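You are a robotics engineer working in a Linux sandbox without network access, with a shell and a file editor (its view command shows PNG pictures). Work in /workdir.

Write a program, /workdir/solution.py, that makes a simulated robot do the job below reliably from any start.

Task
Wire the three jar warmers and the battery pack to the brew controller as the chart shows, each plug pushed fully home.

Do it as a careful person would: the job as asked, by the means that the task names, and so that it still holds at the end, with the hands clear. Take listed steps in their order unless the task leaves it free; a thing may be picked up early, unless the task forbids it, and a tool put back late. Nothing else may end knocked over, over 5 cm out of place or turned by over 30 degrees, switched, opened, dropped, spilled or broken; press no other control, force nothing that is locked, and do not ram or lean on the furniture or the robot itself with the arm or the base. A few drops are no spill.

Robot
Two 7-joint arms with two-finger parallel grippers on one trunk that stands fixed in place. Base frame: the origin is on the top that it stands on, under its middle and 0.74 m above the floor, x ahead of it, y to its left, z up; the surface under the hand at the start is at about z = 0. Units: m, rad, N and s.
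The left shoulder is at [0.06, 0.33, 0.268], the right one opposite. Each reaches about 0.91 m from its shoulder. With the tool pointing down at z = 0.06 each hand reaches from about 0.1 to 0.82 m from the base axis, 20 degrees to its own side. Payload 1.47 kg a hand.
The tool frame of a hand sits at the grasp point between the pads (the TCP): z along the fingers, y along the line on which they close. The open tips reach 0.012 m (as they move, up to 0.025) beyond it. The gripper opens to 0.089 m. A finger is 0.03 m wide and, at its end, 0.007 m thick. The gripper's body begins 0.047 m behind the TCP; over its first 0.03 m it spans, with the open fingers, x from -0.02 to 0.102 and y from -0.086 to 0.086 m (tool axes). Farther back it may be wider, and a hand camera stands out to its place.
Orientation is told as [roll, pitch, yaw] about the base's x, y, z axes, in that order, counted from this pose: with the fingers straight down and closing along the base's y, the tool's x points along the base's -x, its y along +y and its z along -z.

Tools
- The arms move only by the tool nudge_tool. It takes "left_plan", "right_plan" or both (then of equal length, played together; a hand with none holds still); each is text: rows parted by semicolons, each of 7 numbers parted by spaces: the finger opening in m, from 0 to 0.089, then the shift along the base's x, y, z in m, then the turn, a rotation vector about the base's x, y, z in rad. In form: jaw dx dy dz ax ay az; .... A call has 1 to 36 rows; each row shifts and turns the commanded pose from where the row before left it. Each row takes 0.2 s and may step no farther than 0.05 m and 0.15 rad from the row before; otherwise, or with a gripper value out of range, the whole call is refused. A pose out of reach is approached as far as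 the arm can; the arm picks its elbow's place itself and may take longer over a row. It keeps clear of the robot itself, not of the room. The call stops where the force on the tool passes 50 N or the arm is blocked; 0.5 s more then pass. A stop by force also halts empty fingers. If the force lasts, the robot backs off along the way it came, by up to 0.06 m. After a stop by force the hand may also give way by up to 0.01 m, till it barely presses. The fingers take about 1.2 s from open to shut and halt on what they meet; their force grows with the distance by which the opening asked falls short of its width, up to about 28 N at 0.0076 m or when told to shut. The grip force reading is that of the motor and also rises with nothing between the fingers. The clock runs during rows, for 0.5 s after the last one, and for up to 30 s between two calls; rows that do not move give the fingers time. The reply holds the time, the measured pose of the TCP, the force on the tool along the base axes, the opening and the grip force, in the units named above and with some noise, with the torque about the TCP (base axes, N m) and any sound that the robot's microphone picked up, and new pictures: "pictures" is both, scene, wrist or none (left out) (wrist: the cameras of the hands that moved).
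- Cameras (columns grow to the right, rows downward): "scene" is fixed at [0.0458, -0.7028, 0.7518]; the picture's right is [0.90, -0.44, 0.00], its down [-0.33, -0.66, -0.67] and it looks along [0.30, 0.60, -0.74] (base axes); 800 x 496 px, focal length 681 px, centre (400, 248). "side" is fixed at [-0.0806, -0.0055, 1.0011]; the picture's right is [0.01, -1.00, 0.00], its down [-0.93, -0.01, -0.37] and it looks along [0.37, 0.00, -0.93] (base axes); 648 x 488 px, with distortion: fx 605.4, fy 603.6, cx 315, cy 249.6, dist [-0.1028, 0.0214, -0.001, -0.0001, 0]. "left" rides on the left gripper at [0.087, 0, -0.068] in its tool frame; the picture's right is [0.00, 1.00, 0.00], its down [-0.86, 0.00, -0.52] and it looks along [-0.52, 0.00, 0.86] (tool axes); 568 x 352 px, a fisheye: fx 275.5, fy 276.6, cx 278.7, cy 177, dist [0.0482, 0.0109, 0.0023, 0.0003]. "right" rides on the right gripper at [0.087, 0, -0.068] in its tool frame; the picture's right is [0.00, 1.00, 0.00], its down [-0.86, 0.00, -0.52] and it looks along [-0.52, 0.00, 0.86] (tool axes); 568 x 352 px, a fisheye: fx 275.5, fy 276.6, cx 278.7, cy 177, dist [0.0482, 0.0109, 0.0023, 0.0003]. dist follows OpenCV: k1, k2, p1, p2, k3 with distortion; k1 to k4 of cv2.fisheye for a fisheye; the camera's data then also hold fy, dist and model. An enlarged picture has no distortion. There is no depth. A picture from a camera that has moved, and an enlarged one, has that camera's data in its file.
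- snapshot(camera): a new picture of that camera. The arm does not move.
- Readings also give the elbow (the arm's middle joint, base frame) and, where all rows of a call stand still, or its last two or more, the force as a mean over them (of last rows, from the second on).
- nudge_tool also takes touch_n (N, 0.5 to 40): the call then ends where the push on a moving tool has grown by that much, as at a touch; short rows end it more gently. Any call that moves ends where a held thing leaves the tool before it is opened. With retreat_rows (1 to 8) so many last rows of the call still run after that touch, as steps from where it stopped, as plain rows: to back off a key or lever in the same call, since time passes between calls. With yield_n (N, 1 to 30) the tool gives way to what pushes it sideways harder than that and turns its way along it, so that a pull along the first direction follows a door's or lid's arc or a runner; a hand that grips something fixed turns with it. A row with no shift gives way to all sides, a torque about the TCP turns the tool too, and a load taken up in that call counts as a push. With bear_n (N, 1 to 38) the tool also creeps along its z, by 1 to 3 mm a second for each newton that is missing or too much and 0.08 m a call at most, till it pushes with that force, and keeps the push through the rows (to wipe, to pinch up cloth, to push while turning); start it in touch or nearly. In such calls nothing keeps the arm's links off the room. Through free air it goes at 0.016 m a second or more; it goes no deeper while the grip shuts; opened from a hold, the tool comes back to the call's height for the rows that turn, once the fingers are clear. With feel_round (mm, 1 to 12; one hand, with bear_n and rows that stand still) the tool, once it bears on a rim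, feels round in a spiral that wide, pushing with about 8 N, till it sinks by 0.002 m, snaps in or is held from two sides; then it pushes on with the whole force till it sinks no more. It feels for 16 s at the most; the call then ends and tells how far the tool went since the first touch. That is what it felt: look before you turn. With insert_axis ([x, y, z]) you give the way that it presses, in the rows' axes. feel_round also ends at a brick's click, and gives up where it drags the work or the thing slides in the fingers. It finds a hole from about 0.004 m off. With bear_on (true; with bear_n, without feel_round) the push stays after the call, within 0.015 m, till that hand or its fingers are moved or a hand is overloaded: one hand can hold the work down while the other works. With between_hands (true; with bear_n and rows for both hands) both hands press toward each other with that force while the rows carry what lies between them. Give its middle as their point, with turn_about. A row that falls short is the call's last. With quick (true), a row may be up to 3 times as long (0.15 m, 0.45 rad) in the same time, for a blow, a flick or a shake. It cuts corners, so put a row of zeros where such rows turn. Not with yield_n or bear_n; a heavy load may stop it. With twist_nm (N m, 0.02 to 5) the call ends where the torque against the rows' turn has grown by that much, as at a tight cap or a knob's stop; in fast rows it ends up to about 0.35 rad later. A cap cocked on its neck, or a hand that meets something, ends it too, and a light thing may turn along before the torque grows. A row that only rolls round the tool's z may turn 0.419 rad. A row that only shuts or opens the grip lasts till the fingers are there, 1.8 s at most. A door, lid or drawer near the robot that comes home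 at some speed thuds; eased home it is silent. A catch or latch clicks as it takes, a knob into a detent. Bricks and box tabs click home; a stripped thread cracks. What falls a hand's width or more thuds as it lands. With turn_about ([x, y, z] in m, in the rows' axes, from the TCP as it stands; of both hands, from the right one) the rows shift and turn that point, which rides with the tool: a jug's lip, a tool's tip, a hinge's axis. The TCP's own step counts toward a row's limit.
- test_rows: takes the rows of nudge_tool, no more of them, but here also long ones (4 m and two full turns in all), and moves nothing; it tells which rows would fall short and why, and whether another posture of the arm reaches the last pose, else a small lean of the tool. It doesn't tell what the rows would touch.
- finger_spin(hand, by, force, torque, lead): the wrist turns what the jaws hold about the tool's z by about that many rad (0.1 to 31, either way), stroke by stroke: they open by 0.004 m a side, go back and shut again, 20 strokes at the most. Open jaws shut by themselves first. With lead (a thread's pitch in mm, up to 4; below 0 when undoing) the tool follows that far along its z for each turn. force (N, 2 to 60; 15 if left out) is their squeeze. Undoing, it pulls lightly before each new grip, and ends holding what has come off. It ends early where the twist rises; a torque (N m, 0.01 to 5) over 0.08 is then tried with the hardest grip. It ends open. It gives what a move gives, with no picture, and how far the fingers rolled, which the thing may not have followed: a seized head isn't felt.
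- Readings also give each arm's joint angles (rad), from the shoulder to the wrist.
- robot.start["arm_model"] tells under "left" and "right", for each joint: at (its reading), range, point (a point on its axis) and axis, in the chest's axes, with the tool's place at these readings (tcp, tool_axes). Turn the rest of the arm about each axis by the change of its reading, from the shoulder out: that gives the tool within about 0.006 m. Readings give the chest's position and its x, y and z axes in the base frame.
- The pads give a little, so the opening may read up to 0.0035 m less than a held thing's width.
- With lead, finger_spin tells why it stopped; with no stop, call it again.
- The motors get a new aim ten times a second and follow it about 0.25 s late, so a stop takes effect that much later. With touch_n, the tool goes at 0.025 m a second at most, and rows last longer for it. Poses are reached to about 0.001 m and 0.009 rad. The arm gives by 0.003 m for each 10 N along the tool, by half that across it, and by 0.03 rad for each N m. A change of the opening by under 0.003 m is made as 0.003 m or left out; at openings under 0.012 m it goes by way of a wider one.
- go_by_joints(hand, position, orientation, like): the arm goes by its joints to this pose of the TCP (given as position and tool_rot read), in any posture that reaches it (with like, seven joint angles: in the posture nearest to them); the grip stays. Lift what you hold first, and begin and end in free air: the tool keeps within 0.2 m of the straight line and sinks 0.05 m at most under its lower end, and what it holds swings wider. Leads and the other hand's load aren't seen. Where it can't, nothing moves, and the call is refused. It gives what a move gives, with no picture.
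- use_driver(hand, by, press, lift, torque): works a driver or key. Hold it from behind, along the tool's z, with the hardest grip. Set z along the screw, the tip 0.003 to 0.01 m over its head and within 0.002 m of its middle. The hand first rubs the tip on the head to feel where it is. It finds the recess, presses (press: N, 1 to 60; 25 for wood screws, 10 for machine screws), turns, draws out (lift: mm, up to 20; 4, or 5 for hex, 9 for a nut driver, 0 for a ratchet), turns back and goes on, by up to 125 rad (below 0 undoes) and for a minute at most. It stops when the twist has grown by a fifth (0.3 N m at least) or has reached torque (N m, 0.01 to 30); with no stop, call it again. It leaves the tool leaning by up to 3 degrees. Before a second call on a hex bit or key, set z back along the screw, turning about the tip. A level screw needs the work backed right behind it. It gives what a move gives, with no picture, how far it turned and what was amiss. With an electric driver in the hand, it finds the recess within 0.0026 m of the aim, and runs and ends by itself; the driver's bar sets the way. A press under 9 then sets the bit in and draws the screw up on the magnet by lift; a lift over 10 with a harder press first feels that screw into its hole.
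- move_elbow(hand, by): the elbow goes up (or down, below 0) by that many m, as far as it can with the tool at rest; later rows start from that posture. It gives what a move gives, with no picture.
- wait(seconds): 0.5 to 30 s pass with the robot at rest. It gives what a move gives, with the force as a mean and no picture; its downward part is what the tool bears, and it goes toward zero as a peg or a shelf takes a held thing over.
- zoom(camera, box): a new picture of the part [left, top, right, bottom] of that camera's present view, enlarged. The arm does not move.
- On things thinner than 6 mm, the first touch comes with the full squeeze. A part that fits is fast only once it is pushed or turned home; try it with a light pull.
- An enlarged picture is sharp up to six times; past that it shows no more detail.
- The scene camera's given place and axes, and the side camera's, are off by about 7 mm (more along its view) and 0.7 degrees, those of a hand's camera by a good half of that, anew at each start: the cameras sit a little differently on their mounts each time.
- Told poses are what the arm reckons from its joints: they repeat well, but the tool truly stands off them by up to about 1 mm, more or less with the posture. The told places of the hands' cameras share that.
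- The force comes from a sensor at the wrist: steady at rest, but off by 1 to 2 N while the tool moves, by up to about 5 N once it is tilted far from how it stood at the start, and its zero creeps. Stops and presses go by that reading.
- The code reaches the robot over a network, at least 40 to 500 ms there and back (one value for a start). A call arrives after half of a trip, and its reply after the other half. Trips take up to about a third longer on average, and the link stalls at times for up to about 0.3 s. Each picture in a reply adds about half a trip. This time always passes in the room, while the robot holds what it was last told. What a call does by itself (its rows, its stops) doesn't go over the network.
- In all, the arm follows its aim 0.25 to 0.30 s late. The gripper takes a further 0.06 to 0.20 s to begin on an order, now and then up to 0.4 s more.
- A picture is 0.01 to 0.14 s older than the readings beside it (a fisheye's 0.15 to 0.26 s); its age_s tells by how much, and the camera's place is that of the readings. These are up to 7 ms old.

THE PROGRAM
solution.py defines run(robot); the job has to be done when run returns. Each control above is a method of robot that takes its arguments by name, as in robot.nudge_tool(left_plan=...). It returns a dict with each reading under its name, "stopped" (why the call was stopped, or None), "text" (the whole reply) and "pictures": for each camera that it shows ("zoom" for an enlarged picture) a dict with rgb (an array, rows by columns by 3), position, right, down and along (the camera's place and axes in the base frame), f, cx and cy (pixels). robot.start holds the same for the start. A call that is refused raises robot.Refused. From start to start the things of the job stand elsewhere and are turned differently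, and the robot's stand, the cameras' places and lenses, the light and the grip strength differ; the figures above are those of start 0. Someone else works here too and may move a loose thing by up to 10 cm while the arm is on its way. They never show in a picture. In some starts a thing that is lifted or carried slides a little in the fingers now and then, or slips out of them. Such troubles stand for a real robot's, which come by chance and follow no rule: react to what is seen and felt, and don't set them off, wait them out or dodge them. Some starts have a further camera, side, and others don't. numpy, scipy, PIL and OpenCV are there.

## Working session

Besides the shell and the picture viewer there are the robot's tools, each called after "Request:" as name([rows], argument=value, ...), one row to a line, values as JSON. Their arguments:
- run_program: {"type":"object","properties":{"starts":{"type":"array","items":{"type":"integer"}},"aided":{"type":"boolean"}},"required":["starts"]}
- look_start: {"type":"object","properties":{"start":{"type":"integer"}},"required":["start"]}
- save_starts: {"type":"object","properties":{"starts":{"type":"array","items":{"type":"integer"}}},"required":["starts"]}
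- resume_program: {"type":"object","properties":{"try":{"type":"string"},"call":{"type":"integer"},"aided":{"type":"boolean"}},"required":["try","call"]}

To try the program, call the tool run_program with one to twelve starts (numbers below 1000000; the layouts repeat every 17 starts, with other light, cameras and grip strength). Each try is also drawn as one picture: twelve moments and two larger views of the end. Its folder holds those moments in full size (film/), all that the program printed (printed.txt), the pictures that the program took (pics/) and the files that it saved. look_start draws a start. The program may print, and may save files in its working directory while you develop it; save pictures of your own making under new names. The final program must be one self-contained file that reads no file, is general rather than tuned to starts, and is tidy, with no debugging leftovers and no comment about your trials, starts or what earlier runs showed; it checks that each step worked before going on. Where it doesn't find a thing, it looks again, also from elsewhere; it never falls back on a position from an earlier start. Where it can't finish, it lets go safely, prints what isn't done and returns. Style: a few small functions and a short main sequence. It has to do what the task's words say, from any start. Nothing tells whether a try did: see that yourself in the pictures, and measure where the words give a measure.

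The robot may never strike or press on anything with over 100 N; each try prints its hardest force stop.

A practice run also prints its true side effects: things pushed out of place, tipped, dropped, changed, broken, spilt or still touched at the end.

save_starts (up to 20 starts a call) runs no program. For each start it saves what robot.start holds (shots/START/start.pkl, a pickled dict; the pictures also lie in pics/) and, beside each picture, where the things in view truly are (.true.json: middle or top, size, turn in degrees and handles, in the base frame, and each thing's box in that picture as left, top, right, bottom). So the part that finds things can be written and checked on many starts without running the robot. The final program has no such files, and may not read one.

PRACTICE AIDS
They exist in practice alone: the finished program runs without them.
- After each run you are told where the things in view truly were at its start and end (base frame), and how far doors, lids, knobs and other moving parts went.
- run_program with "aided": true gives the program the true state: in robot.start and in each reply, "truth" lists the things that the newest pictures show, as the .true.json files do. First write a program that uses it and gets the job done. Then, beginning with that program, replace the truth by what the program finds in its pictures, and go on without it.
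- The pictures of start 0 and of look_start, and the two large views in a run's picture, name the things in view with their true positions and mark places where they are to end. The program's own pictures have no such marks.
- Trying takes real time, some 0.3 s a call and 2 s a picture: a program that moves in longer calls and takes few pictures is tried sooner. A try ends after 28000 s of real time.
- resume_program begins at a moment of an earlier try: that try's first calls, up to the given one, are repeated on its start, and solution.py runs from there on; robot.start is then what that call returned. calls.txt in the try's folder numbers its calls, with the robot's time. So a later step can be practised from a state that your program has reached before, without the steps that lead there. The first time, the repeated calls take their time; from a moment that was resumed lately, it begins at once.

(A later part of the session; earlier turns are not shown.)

```bash
cd /workdir && cat src/b_calib.py src/c_devices.py src/d_chart.py
```

```text
# ---------------------------------------------------------------- maps and calibration

class Patch:
    """A level rectangle of the room as a picture: up is the direction `facing`, as a reader sees it."""

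    def __init__(self, middle, facing, depth, width, step):
        self.step, self.shape = step, (int(depth / step), int(width / step))
        self.right, self.down = heading(facing - np.pi / 2) * step, -heading(facing) * step
        self.corner = middle - (self.right * (self.shape[1] - 1) + self.down * (self.shape[0] - 1)) / 2
        self.points = self.place(np.dstack(np.meshgrid(np.arange(self.shape[1]), np.arange(self.shape[0]))))

    def place(self, pixels):
        pixels = np.asarray(pixels, float)
        return self.corner + pixels[..., :1] * self.right + pixels[..., 1:] * self.down


def unhidden(view, points):
    """Which points are inside the picture and clear of the open fingers."""
    at = view.pixels(points)
    inside = ((at > 2) & (at < np.array(view.rgb.shape[1::-1]) - 3)).all(-1)
    across, down = np.moveaxis((at - view.centre) / view.focal, -1, 0)
    return inside & ((down < 0.15) | (np.abs(across) < 0.3))


def grey(rgb):
    return rgb.astype(np.float32).mean(-1)


def blur(image, sigma):
    return cv2.GaussianBlur(image.astype(np.float32), (0, 0), sigma)


def coloured(rgb, colour):
    """How much each pixel is of a lead's colour or of the table's: above 0 where it is."""
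    red, green, blue = np.moveaxis(blur(rgb, 0.7) + 8, -1, 0)
    cool, ruddy = (blue - red) / (blue + red), (red - green) / (red + green)
    tests = dict(red=(ruddy - (green - blue) / (green + blue) - 0.125,), blue=(cool - 0.08,),
                 white=(cool + 0.135, 0.12 - cool, 0.3 * np.log(blue / 115)),
                 wood=(-0.15 - cool, 0.25 - ruddy, 0.3 * np.log(red / 50)))
    return np.min(tests[colour], 0)


def balance(views):
    """The gain that gives the table top its usual colour in a camera's views."""
    points = Patch(np.array([0.2, 0, 0]), 0, 0.4, 0.9, 0.01).points
    return np.array(PAINT["wood"]) / np.median(np.vstack([view.sample(points)[unhidden(view, points)] for view in views]), 0)


def meet(origins, rays, weights=None):
    """The point nearest to rays (..., view, 3) and each ray's miss, as an angle."""
    across = np.eye(3) - rays[..., :, None] * rays[..., None, :]
    if weights is not None:
        across = across * weights[..., None, None]
    point = np.linalg.solve(across.sum(-3) + 1e-9 * np.eye(3), (across @ origins[..., None]).sum(-3))[..., 0]
    return point, (across @ unit(point[..., None, :] - origins)[..., None])[..., 0]


def peak(scores):
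    """The highest score and its place (column, row), to a fraction of a pixel."""
    row, column = np.array(np.unravel_index(scores[1:-1, 1:-1].argmax(), np.array(scores.shape) - 2)) + 1
    lines = scores[row, column - 1:column + 2], scores[row - 1:row + 2, column]
    shift = [np.clip((a - c) / min(2 * (a - 2 * b + c), -1e-9), -0.5, 0.5) for a, b, c in lines]
    return scores[row, column], np.array([column, row]) + shift


def track_corners(views, half=9, reach=18):
    """Pixels (corner, view, 2) of corners followed through the views, NaN where not found."""
    patch = Patch(np.array([0.29, -0.04, 0.025]), 0, 0.42, 0.8, 0.0008)
    maps = [blur(np.sqrt(grey(view.sample(patch.points))), 0.8) for view in views]
    tracks, wide = [], half + reach
    for source, origin in zip(maps, views):
        mask = cv2.erode(unhidden(origin, patch.points).astype(np.uint8), np.ones((2 * wide + 1,) * 2), borderValue=0)
        for x, y in cv2.goodFeaturesToTrack(source, 70, 0.03, 12, mask=mask, blockSize=9)[:, 0].astype(int):
            mark = source[y - half:y + half + 1, x - half:x + half + 1]
            found = np.full((len(views), 2), np.nan)
            for k, view in enumerate(views):
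                area = maps[k][y - wide:y + wide + 1, x - wide:x + wide + 1]
                score, at = peak(cv2.matchTemplate(area, mark, cv2.TM_CCOEFF_NORMED))
                point = patch.place(at + [x - reach, y - reach])
                if score > 0.88 and unhidden(view, point):
                    found[k] = view.pixels(point)
            if np.isfinite(found[:, 0]).sum() >= 3:
                tracks.append(found)
    return np.array(tracks)


def fit_mounts(views, owners):
    """How each hand's camera sits off its told place, from things seen in many views."""
    tracks = track_corners(views)
    seen = np.isfinite(tracks[..., 0]).astype(float)
    local = np.stack([view.rays(np.nan_to_num(tracks[:, k])) @ view.axes for k, view in enumerate(views)], 1)
    axes, origins = np.array([view.axes for view in views]), np.array([view.origin for view in views])

    def misses(mounts):
        each = mounts.reshape(-1, 6)[owners]
        rays = np.einsum("vij,nvj->nvi", axes @ turn(each[:, :3]), local)
        return meet(origins + np.einsum("vij,vj->vi", axes, each[:, 3:]), rays, seen)[1]

    mounts = np.zeros(12)
    for tolerance in (0.006, 0.003, 0.002):
        mounts = least_squares(lambda m: np.append(misses(m)[seen > 0], m * 0.05), mounts,
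                               loss="cauchy", f_scale=tolerance / 3, x_scale=0.005).x
        for _ in range(3):
            miss = np.linalg.norm(misses(mounts), axis=2)
            seen[(miss > tolerance) & (miss == miss.max(1, keepdims=True))] = 0
        seen[seen.sum(1) < 3] = 0
    if min(seen[:, owners == k].sum() for k in (0, 1)) < 100:
        raise Trouble("too few marks were seen to calibrate the hand cameras")
    return mounts.reshape(-1, 6)


# ---------------------------------------------------------------- devices

PAINT = dict(wood=(150, 120, 86), case=(55, 62, 58), red=(190, 75, 65), blue=(85, 115, 190),
             white=(190, 190, 180), text=(125, 130, 125))
RINGS = dict(red=(7.3, 7.3), blue=(5.3, 5.3), white=(14.0, 6.5))


@dataclass
class Face:
    """A device's top in mm, x to the right and y to the back: boxes (paint, x, y, width, depth), sockets."""
    height: float
    boxes: tuple
    sockets: dict


CONTROLLER = Face(0.032, (("case", 21, 21.6, 246, 58), ("red", -51, 0, 94, 12), ("blue", 51, 0, 94, 12),
                          ("white", 123, 0, 37.5, 12)),
                  {("red", 1): (-83, 35.2), ("red", 2): (-51, 35.2), ("red", 3): (-19, 35.2),
                   ("blue", 1): (19, 35.2), ("blue", 2): (51, 35.2), ("blue", 3): (83, 35.2),
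                   ("white", 0): (123, 35.2)})
WARMER = Face(0.028, (("case", 0, 7.5, 88, 54), ("red", -22, 0, 38, 9.5), ("blue", 22, 0, 38, 9.5),
                      ("text", 0, -12.7, 56, 11.5)), {("red", 0): (-22, 16.7), ("blue", 0): (22, 16.7)})
BATTERY = Face(0.034, (("case", 30, 16.5, 106, 52), ("white", 0, 0, 41, 13), ("text", 50, 27, 58, 6)),
               {("white", 0): (0, 23.8)})


@dataclass
class Device:
    face: Face
    origin: np.ndarray
    facing: float
    sockets: dict = None

    def spot(self, right, back):
        return self.origin + (heading(self.facing - np.pi / 2) * right + heading(self.facing) * back) / 1000

    def outside(self, points, box):
        """How far points lie outside one of the face's boxes, in mm."""
        offset = (points - self.spot(*box[1:3])) * 1000
        return np.maximum(abs(offset @ heading(self.facing - np.pi / 2)) - box[3] / 2,
                          abs(offset @ heading(self.facing)) - box[4] / 2)


def composite(views, points):
    """One map from many views: at each point a colour of middling brightness, so that glare drops out."""
    maps = np.array([view.sample(points) for view in views], np.float32)
    bright = np.where([unhidden(view, points) for view in views], maps.sum(-1), np.inf)
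    rank = (np.isfinite(bright).sum(0) * 0.4).astype(int)
    choice = np.take_along_axis(np.argsort(bright, 0), rank[None], 0)
    return np.take_along_axis(maps, choice[..., None], 0)[0]


def tints(rgb):
    """Colour apart from brightness, which counts for little."""
    red, green, blue = np.moveaxis(rgb.astype(np.float32) + 10, -1, 0)
    total = red + green + blue
    return np.dstack([(red - blue) / total, (red - green) / total, 0.07 * np.log(total)])


def likeness(image, face, facing, step):
    """For each pixel of a map, how well the face fits with the middle of its case there."""
    device, case = Device(face, np.zeros(3), facing), face.boxes[0]
    points = Patch(device.spot(*case[1:3]), 0, case[4] / 1000 + 0.02, case[3] / 1000 + 0.016, step).points
    model = np.full(points.shape, PAINT["wood"], np.float32)
    for box in face.boxes:
        model[device.outside(points, box) < 0] = PAINT[box[0]]
    rows, columns = np.array(model.shape[:2]) // 2
    padded = cv2.copyMakeBorder(image, rows, rows, columns, columns, cv2.BORDER_REPLICATE)
    return cv2.matchTemplate(tints(padded), tints(model), cv2.TM_CCOEFF_NORMED)[:image.shape[0], :image.shape[1]]


def locate_socket(views, guess, facing, colour):
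    """The middle of a socket: its light ring is sought in each view and the lines of sight meet."""
    half = np.array(RINGS[colour]) / 2
    model = Patch(np.zeros(3), 0, (half[1] + 2.5) / 500, (half[0] + 2.5) / 500, 0.00025)
    across, back = abs(model.points[..., 1]) * 1000, abs(model.points[..., 0]) * 1000
    off = np.maximum(across - half[0], back - half[1]) if colour == "white" else np.hypot(across, back) - half[0]
    ring = (np.exp(-(off / 0.7) ** 2) - 0.25 * (off < 0)).astype(np.float32)
    patch = Patch(guess, facing, model.shape[0] * model.step + 0.017, model.shape[1] * model.step + 0.017, model.step)
    sights = []
    for view in views:
        score, at = peak(cv2.matchTemplate(grey(view.sample(patch.points)), ring, cv2.TM_CCOEFF_NORMED))
        if score > 0.55 and unhidden(view, guess):
            sights.append((view.origin, unit(patch.place(at + (np.array(ring.shape[::-1]) - 1) / 2) - view.origin)))
    while len(sights) >= 3:
        point, miss = meet(*map(np.array, zip(*sights)))
        miss = np.linalg.norm(miss, axis=1)
        if miss.max() < 0.003 and abs(point[2] - guess[2]) < 0.006:
            return point
        del sights[miss.argmax()]
    raise Trouble(f"a {colour} socket was not seen clearly")


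def find_devices(views):
    """The controller, the battery pack and the three warmers, with their sockets."""
    patch = Patch(np.array([0.33, -0.05, 0.031]), 0, 0.42, 0.86, 0.0015)
    image, free = composite(views, patch.points), np.ones(patch.shape, bool)
    facings, devices = np.radians(np.arange(-12, 13, 1.5)), []
    for face, count in ((CONTROLLER, 1), (BATTERY, 1), (WARMER, 3)):
        scores = np.array([likeness(image, face, facing, patch.step) for facing in facings])
        for _ in range(count):
            k, row, column = np.unravel_index((scores * free).argmax(), scores.shape)
            device = Device(face, np.append(patch.points[row, column, :2], face.height), facings[k])
            device.origin = device.spot(*-np.array(face.boxes[0][1:3]))
            free &= device.outside(patch.points, face.boxes[0]) > 35
            device.sockets = {key: locate_socket(views, device.spot(*at), device.facing, key[0])
                              for key, at in face.sockets.items()}
            device.origin += np.mean([device.sockets[key] - device.spot(*at) for key, at in face.sockets.items()], 0)
            devices.append(device)
    return devices


# ---------------------------------------------------------------- chart

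def words(ink, gap):
    """The words of a line of print (ink from 0 to 1), left to right, each cut to its outline."""
    columns = np.flatnonzero(ink.max(0) > 0.5)
    found = []
    for run in np.split(columns, np.flatnonzero(np.diff(columns) > gap) + 1) if len(columns) else ():
        word = ink[:, run[0]:run[-1] + 1]
        rows = np.flatnonzero(word.max(1) > 0.5)
        found.append(word[rows[0]:rows[-1] + 1])
    return found


def resemblance(word, views, device, right, back, height):
    """How well a word matches what is printed, height mm tall, at a spot on a device."""
    rows = 24
    columns = rows * word.shape[1] / word.shape[0]
    step = height / 1000 / rows
    points = Patch(device.spot(right, back), device.facing, (rows + 16) * step, (1.15 * columns + 24) * step, step).points
    models = [blur(np.pad(cv2.resize(word, (int(columns * stretch), rows)), ((0, 0), (4, 4))), 0.8)
              for stretch in np.arange(0.85, 1.16, 0.03)]
    maps = [blur(grey(view.sample(points)), 0.8) for view in views]
    return max(cv2.matchTemplate(image, model, cv2.TM_CCOEFF_NORMED).max() for image in maps for model in models)


def chart_rows(rgb, colour):
    """For each lead of a colour drawn on the chart: the name to its left and the number to its right."""
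    _, labels, stats, _ = cv2.connectedComponentsWithStats((coloured(rgb, colour) > 0).astype(np.uint8))
    rows = []
    for k in np.flatnonzero(stats[1:, cv2.CC_STAT_WIDTH] > 50) + 1:
        y, x = np.nonzero(labels == k)
        slope, length = np.polyfit(x, y, 1)[0], np.ptp(x)
        level = y - slope * (x - x.mean())
        if not (4 < length / np.ptp(level) < 11 and np.mean(abs(x - x.mean()) > 0.31 * length) > 0.5):
            continue
        along, down = np.meshgrid(np.arange(-2.4, 1.8, 0.004) * length, np.arange(-0.08, 0.08, 0.004) * length)
        line = cv2.remap(grey(rgb), np.float32(x.mean() + along), np.float32(level.mean() + slope * along + down), 2)
        ink = np.clip(1.4 * (1 - line / np.percentile(line, 80)), 0, 1)
        left, right = words(ink[:, along[0] < -0.55 * length], 9), words(ink[:, along[0] > 0.55 * length], 9)
        if min(len(left), len(right)) >= 2:
            rows.append((left[-2], right[1]))
    return rows


def pair_off(words_read, views, spots):
    """For each word the index of the spot where it is printed, if all fit clearly."""
    table = np.array([[resemblance(word, views, *spot) for spot in spots] for word in words_read])
    if len(table) != len(spots) or len(set(table.argmax(1))) < len(spots) or table.max(1).min() < 0.75:
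        raise Trouble("the chart could not be read")
    return table.argmax(1)


def read_chart(view, views, controller, warmers):
    """The wires that the chart asks for: (colour, warmer, number of the controller's socket)."""
    names = [(warmer, 0, -12.5, 11.5) for warmer in warmers]
    wires = []
    for colour in ("red", "blue"):
        digits = [(controller, CONTROLLER.sockets[colour, n][0], 14.5, 13) for n in (1, 2, 3)]
        rows = chart_rows(np.ascontiguousarray(view.rgb[::-1, ::-1]), colour)
        wires += [(colour, warmers[k], n + 1) for k, n in zip(pair_off([row[0] for row in rows], views, names),
                                                             pair_off([row[1] for row in rows], views, digits))]
    return wires
```

```bash
cd /workdir && cat src/e_plugs.py src/f_survey.py src/g_room.py src/h_pick.py
```

```text
# ---------------------------------------------------------------- plugs

BODY = dict(red=(0.013, 0.013, 0.028), blue=(0.013, 0.013, 0.028), white=(0.018, 0.011, 0.027))
ROUNDING = 0.0025
ON_TABLE = np.array([0.01, 0.0003, 0.01, 0.01, 0.3, 0.01])
PIN = dict(red=0.009, blue=0.014, white=0.009)
EDGES = np.array([np.roll([a, b, t], k + 1) for k in range(3) for a in (-1, 1) for b in (-1, 1)
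                  for t in np.linspace(-0.99, 0.99, 9 if k == 2 else 4)])


@dataclass
class Plug:
    """A plug: the middle of its body's front, and its axes (across, through, toward the tip) as columns."""
    colour: str
    front: np.ndarray
    axes: np.ndarray

    def along(self, distance):
        return self.front + self.axes[:, 2] * distance

    def moved(self, change):
        """Shifted and turned about its middle, in its own axes."""
        axes = self.axes @ turn(change[3:])
        return Plug(self.colour, self.along(-0.014) + self.axes @ change[:3] + axes[:, 2] * 0.014, axes)

    def quarters(self):
        """For a plug in a tool's frame: 0 if the fingers are on its sides, 1 if on its faces."""
        return int(abs(self.axes[1, 1]) > 0.7)

    def carried(self, position, axes):
        """From a tool's frame into the base frame."""
        return Plug(self.colour, position + axes @ self.front, axes @ self.axes)

    def outline(self, view):
        """Pixels along the body's edges, and which of them lie on its outline, clear of cable and pin."""
        half = np.array(BODY[self.colour]) / 2
        local = EDGES * (half - ROUNDING) - UP * half[2]
        sight = (view.origin - self.front) @ self.axes - local
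        rim = ((sight * EDGES > 0) & (abs(EDGES) == 1)).sum(1) == 1
        aside = abs((local * unit(np.cross(sight, UP))).sum(1))
        rim &= (EDGES[:, 2] > -1) | (aside > 0.0035)
        rim &= (EDGES[:, 2] < 1) | (aside > (0.006 if self.colour == "white" else 0.0025))
        return view.pixels(self.front + local @ self.axes.T), rim


def disc(size):
    return cv2.getStructuringElement(cv2.MORPH_ELLIPSE, (size, size))


def edge_distance(view, shape):
    """For each pixel, how far it lies outside the parts where shape is above 0, as an angle."""
    mask = np.uint8(cv2.resize(shape, None, fx=2, fy=2) > 0)
    outside, inside = (cv2.distanceTransform(m, cv2.DIST_L2, 5) for m in (1 - mask, mask))
    return cv2.resize(outside - inside + mask - 0.5, shape.shape[::-1], interpolation=cv2.INTER_AREA) / 2 / view.focal[0]


def fit_plug(views, shapes, guess, doubt, rolls=(0,)):
    """The plug pose whose outline fits the shapes in the views, and the share of the outline that does.

    doubt tells how far the guess may be off along and about each of its axes."""
    fields = [edge_distance(view, shape) * np.linalg.norm(guess.front - view.origin) for view, shape in zip(views, shapes)]

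    def misses(change):
        found = []
        for view, field in zip(views, fields):
            at, rim = guess.moved(change).outline(view)
            found.append(np.where(rim, map_coordinates(field, at.T[::-1], float, order=1, mode="nearest") + ROUNDING, np.nan))
        return np.concatenate(found)

    def residuals(change, scale):
        miss = np.nan_to_num(misses(change)) / scale
        return np.append(np.sign(miss) * np.sqrt(np.log1p(miss ** 2)), change / doubt)

    fits = []
    for roll in rolls:
        change = np.array([0, 0, 0, 0, 0, roll], float)
        for scale in (0.003, 0.0012, 0.0005):
            result = least_squares(residuals, change, x_scale=[0.001] * 3 + [0.06] * 3, args=(scale,), max_nfev=25)
            change = result.x
        fits.append((result.cost, tuple(change)))
    change = np.array(min(fits)[1])
    miss = misses(change)
    return guess.moved(change), np.mean(abs(miss[np.isfinite(miss)]) < 0.0009)


def lying_plugs(view, colour, devices):
    """The plugs of a colour that lie on the table, each with whether its lead lies uncovered."""
    patch = Patch(np.array([0.33, view.origin[1], 0.007]), 0, 0.72, 0.7, 0.001)
    rgb, seen = view.sample(patch.points), unhidden(view, patch.points)
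    for device in devices:
        lifted = patch.points + (view.origin - patch.points) * (device.origin[2] - 0.007) / (view.origin[2] - 0.007)
        seen &= device.outside(lifted, device.face.boxes[0]) > 2
    mask, wood = np.uint8((coloured(rgb, colour) > 0) & seen), coloured(rgb, "wood") > 0
    leads = cv2.connectedComponents(mask)[1]
    count, blobs = cv2.connectedComponents(cv2.morphologyEx(mask, cv2.MORPH_OPEN, disc(9)))
    found = []
    for k in range(1, count):
        blob = np.uint8(blobs == k)
        middle, size, angle = cv2.minAreaRect(cv2.findNonZero(blob))
        around = cv2.dilate(blob, disc(19)) > cv2.dilate(blob, disc(5))
        if not (9 < min(size) < 28 and 21 < max(size) < 55 and wood[around].mean() > 0.45):
            continue
        middle, way = patch.place(middle), heading(-np.radians(angle) - np.pi / 2 * (size[0] > size[1]))
        lead = leads[blob > 0][0]
        offsets = patch.points[leads == lead] - middle
        cable = offsets[(np.linalg.norm(offsets, axis=1) < 0.05) & (abs(offsets @ np.cross(UP, way)) < 0.012)] @ way
        cable = cable[abs(cable) > 0.022]
        way *= -np.sign(cable.sum() or 1)
        front = middle * [1, 1, 0] + way * 0.013 + UP * BODY[colour][1] / 2
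        guess = Plug(colour, front, np.column_stack([np.cross(UP, way), UP, way]))
        plug, fit = fit_plug([view], [coloured(view.rgb, colour)], guess, ON_TABLE)
        if fit > 0.6 and len(cable) > 10:
            found.append((plug, lead))
    return [(plug, sum(other == lead for _, other in found) == 2) for plug, lead in found]


# ---------------------------------------------------------------- survey

# Camera place, point looked at and yaw for the left hand; the right hand's are their mirror images.
SURVEY = (((0.44, 0.15, 0.40), (0.28, 0.15, 0), np.pi), ((0.31, 0.17, 0.36), (0.31, 0.0, 0), np.pi / 2),
          ((0.33, 0.12, 0.45), (0.33, 0.16, 0), np.pi / 2), ((0.27, 0.15, 0.27), (0.27, 0.08, 0), np.pi / 2),
          ((0.13, 0.14, 0.37), (0.32, 0.14, 0), 0), ((0.15, 0.14, 0.22), (0.31, 0.14, 0), 0))


def survey(hands, middle):
    """Look at the table from all sides of a line y = middle and calibrate the hand cameras."""
    views = []
    for eye, target, yaw in SURVEY:
        move([(hand, *camera_over(*np.array([eye, target]) * [1, hand.side, 1] + [0, middle, 0], yaw * hand.side), OPEN)
              for hand in hands])
        views += [hand.look() for hand in hands]
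    views = [View(view.picture) for view in views]
    owners = np.arange(len(views)) % 2
    for k, (hand, mount) in enumerate(zip(hands, fit_mounts(views, owners))):
        hand.mount, hand.gain = mount, balance(views[k::2])
    return [View(view.picture, hands[k].mount, hands[k].gain) for view, k in zip(views, owners)]


def study_chart(hands, views, controller, warmers):
    """Read the chart behind the warmers, from other places if need be."""
    hand, middle = hands[0], np.mean([warmer.origin for warmer in warmers], 0)
    hands[1].rest()
    for back, aside in ((0.09, 0), (0.12, -0.07), (0.12, 0.07), (0.16, 0), (0.05, 0)):
        hand.go(*camera_over(middle + [-back, aside, 0.3], middle + [0.24, aside, 0.15], 0))
        try:
            return read_chart(hand.look(), views, controller, warmers)
        except Trouble as trouble:
            print(trouble)
    raise Trouble("the chart could not be read")


# ---------------------------------------------------------------- room for the hand

TIP = np.array([0.015, 0, 0.025])     # a corner of the nearly shut fingers in the tool frame
LEAN = 0.73                           # between the fingers and a plug that is held for plugging in
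HULL = np.array([(x, y * side, z, radius) for side in (1, -1) for x, y, z, radius in (     # balls that cover the hand
    (-11.5, 11, 21, 3.5), (11.5, 11, 21, 3.5), (-8, 14.5, 9, 7), (8, 14.5, 9, 7), (-8, 14.5, -3, 7), (8, 14.5, -3, 7),
    (0, 20, -22, 15), (0, 46, -40, 14), (4, 27, -75, 30), (0, 15, -120, 40), (0, 0, -180, 45), (0, 0, -250, 55),
    (89, 0, -80, 21), (62, 0, -102, 12), (-40, 0, -100, 20))]) / 1000
ROBOT_POSTS = [(0, 0, 0.055, 0.11), (0.055, 0, 0.035, 0.11), (-0.03, 0, 0.04, 0.5), (0.06, 0.33, 0.075, 0.4),
               (0.06, -0.33, 0.075, 0.4)]


def post(point, radius, top):
    return (*point[:2], radius, top)


def plug_post(socket):
    return post(socket, 0.008, socket[2] + 0.045)


def fixed_posts(warmers):
    """Upright posts (x, y, radius, top) that cover the robot's feet, the jars and the chart leaning behind them."""
    posts = list(ROBOT_POSTS)
    for warmer in warmers:
        posts.append(post(warmer.spot(0, 72), 0.031, 0.105))
        posts += [post(warmer.spot(right, 172 + 0.45 * top), 0.02, top / 1000 + 0.015)
                  for right in range(-100, 101, 20) for top in range(0, 271, 30)]
    return posts


def hull(pose):
    return pose[0] + HULL[:, :3] @ attitude(pose[1]).T


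def clearance(pose, posts):
    """How near the hand comes to the posts."""
    balls, posts = hull(pose), np.array(posts)
    beside = np.linalg.norm(balls[:, None, :2] - posts[:, :2], axis=2) - posts[:, 2]
    return (np.hypot(np.maximum(beside, 0), np.maximum(balls[:, 2:] - posts[:, 3], 0)) - HULL[:, 3:]).min()


def withdraw(room, hand):
    """Go to the waiting place by way of the point that leaves most room to the posts and the other hand."""
    others, start, end = hull((hand.other.position, hand.other.angles)), (hand.position, hand.angles), waiting(hand)

    def merit(via):
        poses = [[a + (b - a) * share for a, b in zip(*leg)] for leg in ((start, via), (via, end))
                 for share in np.linspace(0.2, 1, 7)]
        gaps = [min(clearance(pose, room.posts) * 2, (cdist(hull(pose), others) - HULL[:, 3] - HULL[:, 3:]).min())
                for pose in poses]
        return min(*gaps, 0.07) - 0.02 * np.linalg.norm(via[0] - start[0]) - max(np.linalg.norm(wrist(hand, via)) - 0.62, 0)

    hand.go(*max(((hand.position + [x, y * hand.side, max(z - hand.position[2], 0)], hand.angles)
                  for x in (-0.06, -0.02, 0.03) for y in (-0.04, 0, 0.05, 0.1, 0.16) for z in (0.26, 0.34)), key=merit), seconds=2)
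    hand.go(*end)


def grip(colour, lean, front, quarters=0):
    """A plug in the tool frame, its tip leaning toward the camera and the fingers on its sides or faces."""
    return Plug(colour, front, turn([0, lean, 0]) @ turn(UP * (quarters - 1) * np.pi / 2))


def plugging_grip(colour, quarters=0):
    """The grip that leaves the front of a plug standing out past the fingertips."""
    return grip(colour, LEAN, TIP * [0.33, 1, 1] + turn([0, LEAN, 0]) @ UP * 0.0106, quarters)


def upright(held, socket, yaw):
    """The tool pose at which a held plug stands home in a socket."""
    angles = np.array([0, -np.arctan2(*held.axes[::2, 2]), yaw])
    return socket - attitude(angles) @ held.front, angles


# ---------------------------------------------------------------- the order of work

@dataclass(eq=False)
class Wire:
    name: str
    colour: str
    sockets: tuple
    facing: float


@dataclass
class Step:
    """How one plug goes in: where, by which hand, at which yaw, and whether the fingers are on its faces."""
    socket: np.ndarray
    hand: Hand
    yaw: float
    quarters: int


def planner(hands, wires, posts):
    """A function that ranks the ways to go on after some wires are done: (cost of all the rest, wire, steps)."""

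    @functools.cache
    def options(wire, end, hand):
        """For each swing of the hand: its cost to the arm, and the room to fixed things and to each socket's plug."""
        swings = np.radians(np.arange(0, 271, 90) if wire.colour == "white" else np.arange(-40, 91, 5))
        poses = [upright(plugging_grip(wire.colour), wire.sockets[end], wire.facing + hand.side * s) for s in swings]
        wrists = np.array([wrist(hand, pose) for pose in poses])
        free = swings - np.arctan2(wrists[:, 1], wrists[:, 0])
        stretch = np.linalg.norm(wrists, axis=1)
        costs = (abs(swings) / 2 + 2 * np.maximum(1.1 - free, 0) + 20 * np.maximum(0.65 - free, 0)
                 + 50 * np.maximum(free - 6.1, 0) + 300 * np.maximum(abs(stretch - 0.435) - 0.195, 0))
        rooms = {(other, k): np.array([clearance(pose, [plug_post(socket)]) for pose in poses])
                 for other in wires for k, socket in enumerate(other.sockets)}
        return swings, costs, np.array([clearance(pose, posts) for pose in poses]), rooms

    def best_step(wire, end, hand, plugged, first):
        swings, costs, room, rooms = options(wire, end, hand)
        room = np.min([room] + [rooms[key] for key in plugged], 0)
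        costs = costs + 1000 * np.maximum(0.002 - room, 0) + 30 * np.maximum(0.015 - room, 0)
        costs += 99 * (first & (0.45 < swings) & (swings < 4.5))
        swing = swings[costs.argmin()]
        quarters = round(swing / (np.pi / 2)) % 2 if wire.colour == "white" else 0
        return costs.min(), Step(wire.sockets[end], hand, wire.facing + hand.side * swing, quarters)

    @functools.cache
    def ranking(done):
        plugged, ranked = [(wire, end) for wire in done for end in (0, 1)], []
        for wire in (wire for wire in wires if wire not in done):
            rest = ranking(done | {wire})
            later = rest[0][0] + 3 * (wire.colour == "white") if rest else 0
            for end in (0, 1):
                for first, second in (hands, hands[::-1]):
                    costs, steps = zip(best_step(wire, end, first, plugged, True),
                                       best_step(wire, 1 - end, second, plugged + [(wire, end)], False))
                    ranked.append((sum(costs) + later + 1.5 * end, wire, steps))
        return sorted(ranked, key=lambda option: option[0])

    return ranking


# ---------------------------------------------------------------- picking a lead up

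def pick_pose(hand, plug, tilt):
    """The pose for gripping a lying plug with the hand tilted back over its cord, and the plug in that grip."""
    held = grip(plug.colour, np.pi / 2 - tilt, np.zeros(3))
    held.front = TIP * UP + held.axes @ [0, plug.front[2] - 0.0015 - TIP[0] * abs(np.sin(tilt)), 0.015 * (1 - tilt)]
    position, angles = pose_for(held, plug)
    stop = np.arctan2(*wrist(hand, (position, angles))[1::-1])
    angles[2] = hand.side * (stop + (hand.side * angles[2] - stop) % (2 * np.pi))
    return (position, angles), held


def finger_room(view, plug):
    """The share of bare table where the fingers come down beside a lying plug."""
    half = BODY[plug.colour][0] / 2
    across, back = np.meshgrid(np.outer([1, -1], np.linspace(0.005, 0.018, 12) + half), np.linspace(-0.036, 0, 24))
    points = plug.front + across[..., None] * plug.axes[:, 0] + back[..., None] * plug.axes[:, 2]
    return np.mean(coloured(view.sample(points), "wood") > 0)


def pick_options(room, hand, colour):
    """The ways for a hand to take a lead that it sees: (merit, hand, plug, tilt). Ways tried before count less."""
    view, options = hand.look(), []
    for plug, uncovered in lying_plugs(view, colour, room.devices):
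        for tilt in (0.45, 0.26, 0.05, -0.15, -0.35):
            pose, _ = pick_pose(hand, plug, tilt)
            gap, stretch = clearance(pose, room.posts), np.linalg.norm(wrist(hand, pose))
            tried = sum(1 + (tilt == other) for front, other in room.tried if np.linalg.norm(front - plug.front) < 0.015)
            if gap > 0.002 and stretch < 0.64:
                merit = uncovered + 3 * finger_room(view, plug) + min(gap, 0.03) * 30 + tilt - 0.7 * tried
                options.append((merit - 25 * max(0.27 - stretch, 0) - abs(stretch - 0.4), hand, plug, tilt))
    return options


def find_lead(room, colour):
    """The best way to take a lead of a colour: (hand, plug, tilt). The table is searched from several places."""
    for x, y, z in ((0.31, 0.28, 0.45), (0.2, 0.2, 0.4), (0.45, 0.3, 0.4)):
        eyes = [np.array([x, room.middle + y * hand.side, z]) for hand in room.hands]
        move([(hand, *camera_over(eye, eye * [1, 1, 0], hand.side * np.pi / 2), OPEN) for hand, eye in zip(room.hands, eyes)])
        options = [option for hand in room.hands for option in pick_options(room, hand, colour)]
        if options:
            return max(options, key=lambda option: option[0])[1:]
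    raise Trouble(f"no {colour} lead was found within reach")


def pick(room, colour):
    """Take a lead by one plug, after a close look, and lift it clear of the table."""
    hand, plug, tilt = find_lead(room, colour)
    room.tried.append((plug.front, tilt))
    hand.other.go(*waiting(hand.other))
    position, angles = pick_pose(hand, plug, tilt)[0]
    above = position + UP * 0.15, np.array([0, max(tilt, 0), angles[2]])
    cramped = not hand.can_reach(above, (position + UP * 0.07, angles), (position, angles))
    if cramped:
        hand.unfold(above[0] + UP * 0.05, above[1], WRIST_OVER)
    hand.go(*above)
    again = [p for p, _ in lying_plugs(hand.look(plug.front), colour, room.devices)
             if np.linalg.norm(p.front - plug.front) < 0.008]
    if not again:
        raise Trouble("the lead has moved")
    (position, angles), held = pick_pose(hand, again[0], tilt)
    print('PICK', hand.name, colour, position, angles, np.linalg.norm(wrist(hand, (position, angles))).round(3), clearance((position, angles), room.posts).round(3), cramped, (again[0].front-plug.front)*1000)
    angles = hand.angles + wrap(angles - hand.angles)
    hand.go(position + UP * 0.07, angles, BODY[colour][0] + 0.013)
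    hand.go(position + UP * 0.016, angles, seconds=1)
    if hand.go(position, angles, seconds=1, touch_n=8)["stopped"]:
        raise Trouble("the fingers met something on the way down")
    hand.grip(held)
    hand.go(position + UP * 0.08, seconds=1.5)
    hand.go([max(position[0], 0.24), position[1], 0.5 - 0.08 * cramped], seconds=4.2)
    if cramped:
        hand.unfold(*holding(hand, HANG + [0, 0.15 * hand.side, 0]), ELBOW_UP)
    return hand


def lay_down(room, hand):
    """Lay the lead that hangs from a hand on the table at that hand's side."""
    spot, angles = room.devices[0].spot(20 - 270 * hand.side, 150) * [1, 1, 0], np.array([0, 0.45, hand.side * np.pi / 2])
    hand.go(spot + [0, 0.08 * hand.side, 0.42], angles, seconds=4.2)
    hand.go(spot + [0, 0.08 * hand.side, 0.25], seconds=2)
    hand.go(spot + UP * 0.06, seconds=3)
    hand.go(spot + UP * 0.035, seconds=1, touch_n=6)
    let_go(hand)
    withdraw(room, hand)
```

```bash
cd /workdir && cat src/i_hang.py src/j_plug.py src/z_main.py dev/state.py dev/dbg.py dev/e13.py dev/e12.py
```

```text
# ---------------------------------------------------------------- changing the grip

HANG = np.array([0.33, 0, 0.23])      # where a free plug is to hang
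LIFT = 0.07                           # takes a hanging plug out of the way, to see what is behind it


def changed(view, before):
    """Above 0 where a view shows something that was not there before; light and shade count for little."""
    pixels = np.dstack(np.meshgrid(*map(np.arange, view.rgb.shape[1::-1]))).astype(np.float32)
    new, old = (np.log(blur(rgb, 0.8) + 20) for rgb in (view.rgb, before.sample(view.origin + view.rays(pixels) * 0.35)))
    fine_new, fine_old = (grey(image) - blur(grey(image), 4) for image in (new, old))
    shift = peak(cv2.matchTemplate(fine_old[95:-95, 95:-95], fine_new[100:-100, 100:-100], cv2.TM_CCOEFF_NORMED))[1] - 5
    old = cv2.remap(old, pixels + np.float32(shift), None, cv2.INTER_CUBIC)
    old += cv2.resize(median_filter((new - old)[4::8, 4::8], (3, 25, 1)), new.shape[1::-1])
    allowed = 0.08 + 0.7 * np.linalg.norm(np.gradient(old, axis=(0, 1)), axis=0)
    votes = np.clip(2 * (abs(new - old) / allowed).max(-1) - 2, -1, 1)
    return cv2.morphologyEx(cv2.GaussianBlur(votes, (0, 0), 1.2, sigmaY=2.5), cv2.MORPH_CLOSE, np.ones((15, 5)))


def hanging_plug(views, shapes, colour, near):
    """The lowest plug that hangs near a point, with the share of its outline that fits."""
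    span = np.arange(-0.07, 0.071, 0.002)
    points = near + np.stack(np.meshgrid(span, span, span), -1).reshape(-1, 3)
    score = -0.03 * points[:, 2]
    for view, shape in zip(views, shapes):
        distance = edge_distance(view, shape)
        for rise in (-0.007, 0.007):
            depth = -map_coordinates(distance, view.pixels(points + UP * rise).T[::-1], order=1)
            depth *= np.linalg.norm(points - view.origin, axis=1)
            score += (np.minimum(depth, 0.005) - np.maximum(depth - 0.011, 0)) / 2
    guess = Plug(colour, points[score > score.max() - 0.0003].mean(0) - UP * 0.014, TOOL_DOWN @ turn(UP * np.pi / 2))
    return fit_plug(views, shapes, guess, np.array([0.01, 0.01, 0.01, 0.3, 0.3, 10]),
                    (0, 0.5, 1) if colour != "white" else (0, 0.8, 1.6, 2.4))


def holding(hand, point, turned=False):
    """The pose from which the lead's other plug hangs at a point; turned gives that plug most of a quarter turn."""
    angles = np.array([0, 0.52, hand.side * 2.85] if turned else [0, 1.05, hand.side * np.pi / 2])
    plug = hand.held.carried(np.zeros(3), attitude(angles))
    half_bend = np.arccos(plug.axes[2, 2]) / 2
    sag = 0.058 * (heading(angles[2]) * np.sin(half_bend) - UP * np.cos(half_bend)) - UP * 0.279
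    return point - plug.along(-0.037) - sag, angles


def sight_plug(catcher, holder, turned):
    """The plug that hangs below the holder, from two places; what is behind it is seen first."""
    near = HANG + UP * 0.014
    poses = [camera_over(near - heading(yaw) * 0.18 + UP * 0.125, near, yaw)
             for yaw in (-0.6 * catcher.side, 0.2 * catcher.side)]
    holder.go(*holding(holder, HANG + UP * LIFT, turned), seconds=4.2)
    backs, views = [], []
    for pose in poses:
        catcher.go(*pose, OPEN)
        backs.append(catcher.look(near, 0.42))
    holder.go(*holding(holder, HANG, turned), seconds=2)
    holder.go(seconds=5)
    for pose in poses[::-1]:
        catcher.go(*pose)
        views.append(catcher.look(near, 0.42))
    plug, fit = hanging_plug(views, list(map(changed, views, backs[::-1])), holder.held.colour, near)
    note_catch(catcher, plug, fit)
    if fit < 0.5:
        raise Trouble("the hanging plug was not seen clearly")
    return plug


def catch(catcher, quarters):
    """Grip the plug that hangs from the other hand, on its sides (quarters 0) or faces (1), ready for plugging in."""
    holder, colour = catcher.other, catcher.other.held.colour
    grips = [plugging_grip(colour, q) for q in range(4) if colour != "white" or q % 2 == quarters]
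    likely = colour == "white" and quarters == holder.held.quarters()
    for turned in (likely, not likely):
        plug = sight_plug(catcher, holder, turned)
        held = min(grips, key=lambda option: abs(pose_for(option, plug)[1][2] - 0.35 * catcher.side))
        position, angles = pose_for(held, plug)
        print('ANGLES', angles)
        if abs(angles[2] - 0.4 * catcher.side) < 1:
            catcher.go(position - heading(angles[2]) * 0.04, angles, 0.045)
            catcher.go(position, angles, seconds=1.2)
            catcher.grip(held)
            note_grip(catcher, 'caught')
            return
    raise Trouble("the hanging plug is turned away")


def on_circle(hand, rise, yaw):
    """The pose in which a hand holds its end of the taut cord on an upright circle: rise 0 at its foot, pi at its top."""
    stages = [0, np.pi / 2, np.pi]
    angles = np.array([0, np.interp(rise, stages, [-LEAN, 0.2, 1.05]), np.interp(rise, stages, [yaw, yaw, hand.side * np.pi / 2])])
    end = HANG + UP * 0.205 + 0.108 * np.array([0, hand.side * np.sin(rise), -np.cos(rise)])
    return end - hand.held.carried(np.zeros(3), attitude(angles)).along(-0.077), angles


def change_places(rising, yaw):
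    """With a plug in each hand, bring the lower hand on top; the other comes down to a yaw."""
    sinking, old_yaw = rising.other, rising.angles[2] * (abs(rising.angles[2]) > 2)
    for rise in np.linspace(0, np.pi, 5):
        move([(rising, *on_circle(rising, rise, old_yaw), None), (sinking, *on_circle(sinking, np.pi - rise, yaw), None)])
        if 1 < rise < 2: rising.robot.snapshot(camera='scene')


def let_go(hand):
    """Open the fingers and draw them back: by a little among the devices, wide in free air."""
    if hand.position[2] < 0.15:
        hand.release(0.006)
        hand.go(hand.position + UP * 0.05, seconds=1.2)
    else:
        hand.release(0.037)
        hand.go(hand.position - attitude(hand.angles)[:, 2] * 0.06, seconds=1.5)


# ---------------------------------------------------------------- plugging in

def push(hand, zero, snapped, home):
    """Push down in short steps, giving way to side loads, until the plug has snapped in and bears firmly."""
    aim = hand.position
    for _ in range(12):
        load = hand.force - zero
        if load[2] > (16 if snapped else 42):
            break
        shift = load * [0.00027, 0.00027, 0] - UP * 0.0025
        aim = aim + shift
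        reply = hand.go(hand.position + shift, seconds=0.4)
        snapped |= "snap" in reply["text"]
        print('  pushed', hand.position - home, hand.force - zero, snapped)
        if reply["stopped"]:
            return snapped
    hand.go(2 * hand.position - aim, touch_n=40)
    return snapped


def press_home(step):
    """Feel the held plug into its socket and push it home; the search widens with each miss."""
    hand, pin = step.hand, PIN[step.hand.held.colour]
    position, angles = over_socket(step, 0)
    note_grip(hand, 'hover', step.socket)
    for attempt, reach in enumerate((4, 8, 12)):
        hand.go(position + UP * (pin + 0.008), angles, seconds=1, touch_n=30)
        zero = hand.force
        reply = hand.go(position - UP * 0.003, angles, seconds=(pin + 0.011) / 0.006, touch_n=7)
        print('  touched', hand.position - position, hand.force - zero)
        if attempt or hand.position[2] - position[2] > pin - 0.0015:
            reply = hand.go(seconds=1, bear_n=15, feel_round=reach, insert_axis=[0, 0, -1])
            print('  felt', hand.position - position, hand.force - zero, bool(reply["stopped"]))
        if reply["stopped"] and push(hand, zero, "snap" in reply["text"], position):
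            note_grip(hand, 'pressed', step.socket)
            return hand.held, hand.position, hand.angles
        hand.go(hand.position + UP * (pin + 0.005), seconds=1, touch_n=30)
    hand.held = None
    raise Trouble("a plug would not go home")


def over_socket(step, height):
    position, angles = upright(step.hand.held, step.socket, step.yaw)
    return position + UP * height, angles


def carry(step):
    """Bring a plug over its socket; if the other hand holds the other end, it keeps the cord above."""
    hand, holder, swing = step.hand, step.hand.other, min(abs(step.yaw), 0.5)
    if holder.held:
        above = step.socket + [0.05, (0.04 + 0.02 * swing) * holder.side, -0.075 - 0.015 * swing]
        for height in (0.18, 0.025):
            move([(hand, *over_socket(step, height), None), (holder, *holding(holder, above + UP * height), None)], seconds=3)
    else:
        hand.go(*over_socket(step, 0.11), seconds=4)
        hand.go(*over_socket(step, 0.025), seconds=2)


def unplug(hand, held, position, angles):
    """Take a plug out again, in the grip in which it went in."""
    hand.go(position + UP * 0.22, angles, BODY[held.colour][held.quarters()] + 0.01)
    hand.go(position + UP * 0.05, angles, seconds=2)
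    hand.go(position, angles, seconds=2, touch_n=10)
    hand.grip(held)
    hand.go(position + UP * 0.04, angles, seconds=2.5)


def ready(step):
    """Whether a step's hand holds its plug in the grip for plugging in."""
    return step.hand.held.axes[2, 2] > 0.6


def get_ready(steps):
    """Give each hand a plug in the grip for plugging in, with the first one below."""
    first = steps[0]
    while True:
        lower, upper = sorted(steps, key=lambda step: step.hand.position[2] if step.hand.held else 0)
        if not lower.hand.held:
            catch(lower.hand, lower.quarters)
        elif not ready(lower):
            let_go(lower.hand)
        elif not ready(upper) or upper is first or abs(lower.hand.angles[2] - first.yaw) > 2:
            change_places(lower.hand, first.yaw * (upper is first and ready(upper) and abs(first.yaw) > 1))
        else:
            return


def get_clear(room):
    """Take the empty hands to their waiting places, and a held plug up from the devices."""
    for hand in sorted(room.hands, key=lambda hand: bool(hand.held)):
        try:
            if not hand.held:
                let_go(hand)
                withdraw(room, hand)
                hand.rest()
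            elif hand.position[2] < 0.15:
                hand.go(hand.position + UP * 0.05, seconds=2)
        except (Trouble, hand.robot.Refused) as trouble:
            print(trouble)


def connect(room, steps):
    """Plug in both ends of the lead that a hand holds, going back a stage after each setback."""
    seated, setbacks = [], 0
    while len(seated) < 2:
        try:
            if seated and not steps[1].hand.held:
                unplug(steps[0].hand, *seated[0])
                seated.clear()
            if not seated:
                get_ready(steps)
            step = steps[len(seated)]
            carry(step)
            seated.append(press_home(step))
            let_go(step.hand)
            withdraw(room, step.hand)
        except Trouble as trouble:
            print('TROUBLE', trouble, room.hands[0].robot.n); room.hands[0].robot.snapshot(camera='scene')
            setbacks += 1
            if len(seated) == 1 and setbacks > 8:
                steps[1].hand.held = None
                raise Stuck("a lead is in at one end only")
            if not seated and (setbacks > 3 or not any(hand.held for hand in room.hands)):
                raise Trouble("the lead has to be taken up anew")
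            get_clear(room)


def empty_hands(room):
    """Lay down what the hands hold and take them to their waiting places."""
    lower, upper = sorted(room.hands, key=lambda hand: hand.position[2])
    if upper.held:
        lower.held = None
    get_clear(room)
    for hand in room.hands:
        if hand.held:
            try:
                lay_down(room, hand)
            except Trouble as trouble:
                print(trouble)
                hand.held = None
                get_clear(room)


def lay_wire(room, options):
    """Take up a lead and lay the wire of its colour that suits the hand that took it."""
    colour = min(options, key=lambda option: option[0] + 3 * room.misses[option[1].colour])[1].colour
    room.misses[colour] += 1
    picker = pick(room, colour)
    room.misses[colour] = 0
    _, wire, steps = min((option for option in options if option[1].colour == colour),
                         key=lambda option: option[0] + 2 * (option[2][0].hand is not picker))
    print('WIRE',wire.name,[(s.hand.name,round(np.degrees(s.yaw)),s.quarters) for s in steps],'picker',picker.name,'call',picker.robot.n)
    connect(room, steps)
    room.posts += [plug_post(socket) for socket in wire.sockets]
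    return wire


class Room:
    """The hands, the devices, the posts that the hands keep clear of, and what has been tried in picking leads up."""

    def __init__(self, hands, devices):
        self.hands, self.devices = hands, devices
        self.posts = fixed_posts(devices[2:])
        self.middle = devices[0].origin[1] - 0.02
        self.tried, self.misses = [], dict.fromkeys(BODY, 0)


# ---------------------------------------------------------------- the job

def list_wires(hands, views, devices):
    """The seven wires, each with its two sockets."""
    controller, battery, *warmers = devices
    row = controller.sockets["red", 1] - controller.sockets["white", 0]
    facing = np.arctan2(-row[0], row[1])
    wires = [Wire(f"{colour} lead {n}", colour, (warmer.sockets[colour, 0], controller.sockets[colour, n]), facing)
             for colour, warmer, n in study_chart(hands, views, controller, warmers)]
    return wires + [Wire("power lead", "white", (controller.sockets["white", 0], battery.sockets["white", 0]), facing)]


def look_round(hands):
    """Find the devices and read the chart, from other places if need be."""
    for middle in (-0.07, -0.03, -0.11):
        try:
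            move([(hand, np.append(hand.position[:2], 0.37), None, None) for hand in hands])
            for hand in hands:
                hand.rest()
            views = survey(hands, middle)
            devices = find_devices(views)
            return Room(hands, devices), list_wires(hands, views, devices)
        except Trouble as trouble:
            print(trouble)
    raise Stuck("the devices or the chart could not be made out")


def wire_up(room, wires):
    """Lay the wires in the order that leaves the hands most room; returns those that are done."""
    ranking, done = planner(room.hands, wires, list(room.posts)), frozenset()
    for _ in range(len(wires) + 12):
        try:
            for hand in room.hands:
                hand.rest()
            if len(done) == len(wires):
                break
            done |= {lay_wire(room, ranking(done))}
        except (Trouble, Stuck, room.hands[0].robot.Refused) as trouble:
            print('TROUBLE2', trouble, room.hands[0].robot.n); room.hands[0].robot.snapshot(camera='scene')
            empty_hands(room)
            if isinstance(trouble, Stuck):
                break
    return done


def run(robot):
    left, right = Hand(robot, "left"), Hand(robot, "right")
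    left.other, right.other = right, left
    try:
        room, wires = look_round([left, right])
    except (Stuck, robot.Refused) as trouble:
        print(f"Nothing is wired: {trouble}")
        return
    keep('survey',dict(mounts=[h.mount for h in room.hands],gains=[h.gain for h in room.hands],devices=[(d.origin,d.facing,d.sockets) for d in room.devices]))
    done = wire_up(room, wires)
    missing = [wire.name for wire in wires if wire not in done]
    print("Not done: " + ", ".join(missing) if missing else "All seven leads are plugged in.")


# ======== dev state helpers
def restore(robot, folder):
    S=_pk.load(open(f'/workdir/runs/{folder}/survey.pkl','rb'))
    if 'left' not in robot.start.get('pictures',{}) or 'right' not in robot.start['pictures']:
        robot.start=dict(robot.wait(seconds=0.5)); robot.start['pictures']={n:robot.snapshot(camera=n)['pictures'][n] for n in ('left','right')}
    hands=[Hand(robot,'left'),Hand(robot,'right')]
    hands[0].other,hands[1].other=hands[::-1]
    for h,m,g in zip(hands,S['mounts'],S['gains']): h.mount,h.gain=m,g
    ds=[Device(f,*d) for f,d in zip((CONTROLLER,BATTERY,WARMER,WARMER,WARMER),S['devices'])]
    return hands,ds,S
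def keep(name,obj): _pk.dump(obj,open(name+'.pkl','wb'))
def truth(robot,colour):
    return [(t['centre'],t.get('yaw'),t.get('tilt')) for t in getattr(robot,'truth',[]) if t['name']==colour+' plug' and t['centre'][2]>0.012]
_N=[0]
def _near(robot,colour,point):
    T=truth(robot,colour)
    if not T: return None
    c=min(T,key=lambda t:np.linalg.norm(np.array(t[0])-point))
    return np.round((np.array(c[0])-point)*1000,1).tolist(),c[1:]
def note_catch(catcher,plug,fit):
    print('CATCH',catcher.name,plug.colour,'call',catcher.robot.n,'fit %.2f'%fit,'front',plug.front,'way',plug.axes[:,2],'truth',_near(catcher.robot,plug.colour,plug.along(-0.014)))
def note_grip(hand,label,socket=None):
    plug=hand.held.carried(hand.position,attitude(hand.angles))
    hand.look(plug.along(-0.005),0.22)
    print('GRIP',label,hand.name,hand.held.colour,'call',hand.robot.n,'width',hand.width,'truth',_near(hand.robot,plug.colour,plug.along(-0.014)),'' if socket is None else ('front-socket',np.round((plug.front-socket)*1000,1).tolist()))
def dev_wires(ds):
    controller,battery,*warmers=ds
    warmers=sorted(warmers,key=lambda w:-w.origin[1])
    wires=[Wire(f'{"LMR"[k]}-{c}{n}',c,(w.sockets[c,0],controller.sockets[c,n]),controller.facing) for k,(w,n) in enumerate(zip(warmers,(2,1,3))) for c in('red','blue')]
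    return wires+[Wire('power','white',(controller.sockets['white',0],battery.sockets['white',0]),controller.facing)]


# ======== development wrapper (not part of the final program)
import pickle as _pk, time as _time
_out=open('log.txt','w',buffering=1)
def print(*a,**k): _out.write(' '.join(str(x) for x in a)+'\n')
class _Log:
    def __init__(s, robot):
        s._r=robot; s.start=robot.start; s.Refused=robot.Refused; s.n=0; s.t=0; s.last=robot.start
    def __getattr__(s, name):
        fn=getattr(s._r,name)
        def call(**kw):
            s.n+=1; t0=_time.time()
            rep=fn(**kw)
            if 't' in rep: s.t=rep['t']; s.last=rep
            if name in('zoom','snapshot'): print(f'  [{s.n}] {name} {kw.get("camera")}'); 
            elif 'left_position' in rep:
                o={k:v for k,v in kw.items() if not k.endswith('_plan')}
                txt=''
                for h in('left','right'):
                    if h+'_plan' in kw or kw.get('hand')==h:
                        txt+=f" {h[0].upper()} p{rep[h+'_position']} r{rep[h+'_tool_rot']} f{rep[h+'_contact_force']} w{rep[h+'_gripper_width']}/{rep[h+'_finger_force']} q{[round(v,2) for v in rep[h+'_joint angles']]}"
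                extra=[l for l in rep['text'].split('\n') if not l.startswith(('stops so','t:','left_','right_','chest','left joints','right joints'))]
                print(f'  [{s.n}] t={s.t} {name}{txt} {o or ""} {extra or ""}')
            else: print(f'  [{s.n}] {name}: {rep["text"][:400]}')
            if 'truth' in rep: s.truth=rep['truth']
            return rep
        return call
_run=run
def run(robot):
    np.set_printoptions(precision=4,suppress=True,linewidth=200)
    try: return _run(_Log(robot))
    except Exception:
        import traceback; print(traceback.format_exc()); raise


def run(robot):
    robot.start=dict(robot.wait(seconds=0.5)); robot.start['pictures']={n:robot.snapshot(camera=n)['pictures'][n] for n in ('left','right')}
    hands=[Hand(robot,'left'),Hand(robot,'right')]; hands[0].other,hands[1].other=hands[::-1]
    h=hands[0]; h.jaw=0; p=h.position.copy(); a=h.angles.copy()
    for z in (0.36,0.3,0.24):
        h.go([p[0]+0.03,p[1],z],seconds=3)
        for q,b in ((h.position+UP*0.02,a),(np.array([0.3,0.2,0.5]),np.array([0,0.5,1.57])),(np.array([0.31,0.27,0.38]),np.array([0,0.5,1.57]))):
            try:
                h.unfold(q,b,ELBOW_UP); print('OK',z,q); robot.snapshot(camera='scene'); return
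            except robot.Refused as e: print('refused',z,q,e)


def run(robot):
    global lying_plugs
    hands=[Hand(robot,'left'),Hand(robot,'right')]; hands[0].other,hands[1].other=hands[::-1]
    move([(h,np.append(h.position[:2],0.37),None,None) for h in hands])
    for h in hands: h.rest()
    ds=find_devices(survey(hands,-0.07)); room=Room(hands,ds)
    lp=lying_plugs
    lying_plugs=lambda *a:[(p,u) for p,u in lp(*a) if p.front[0]<0.305 and p.front[1]>-0.05]
    for colour in ('red',):
        for k in range(3):
            try:
                for h in hands: h.rest()
                h=pick(room,colour); print('PICKED',colour,robot.n); robot.snapshot(camera='scene')
                h.go(*holding(h,HANG+UP*LIFT),seconds=4); h.go(seconds=3); robot.snapshot(camera='scene')
                lay_down(room,h); robot.snapshot(camera='scene'); break
            except Trouble as t:
                print('TROUBLE',t,robot.n); robot.snapshot(camera='scene'); empty_hands(room)
                if 'found' in str(t): break
```

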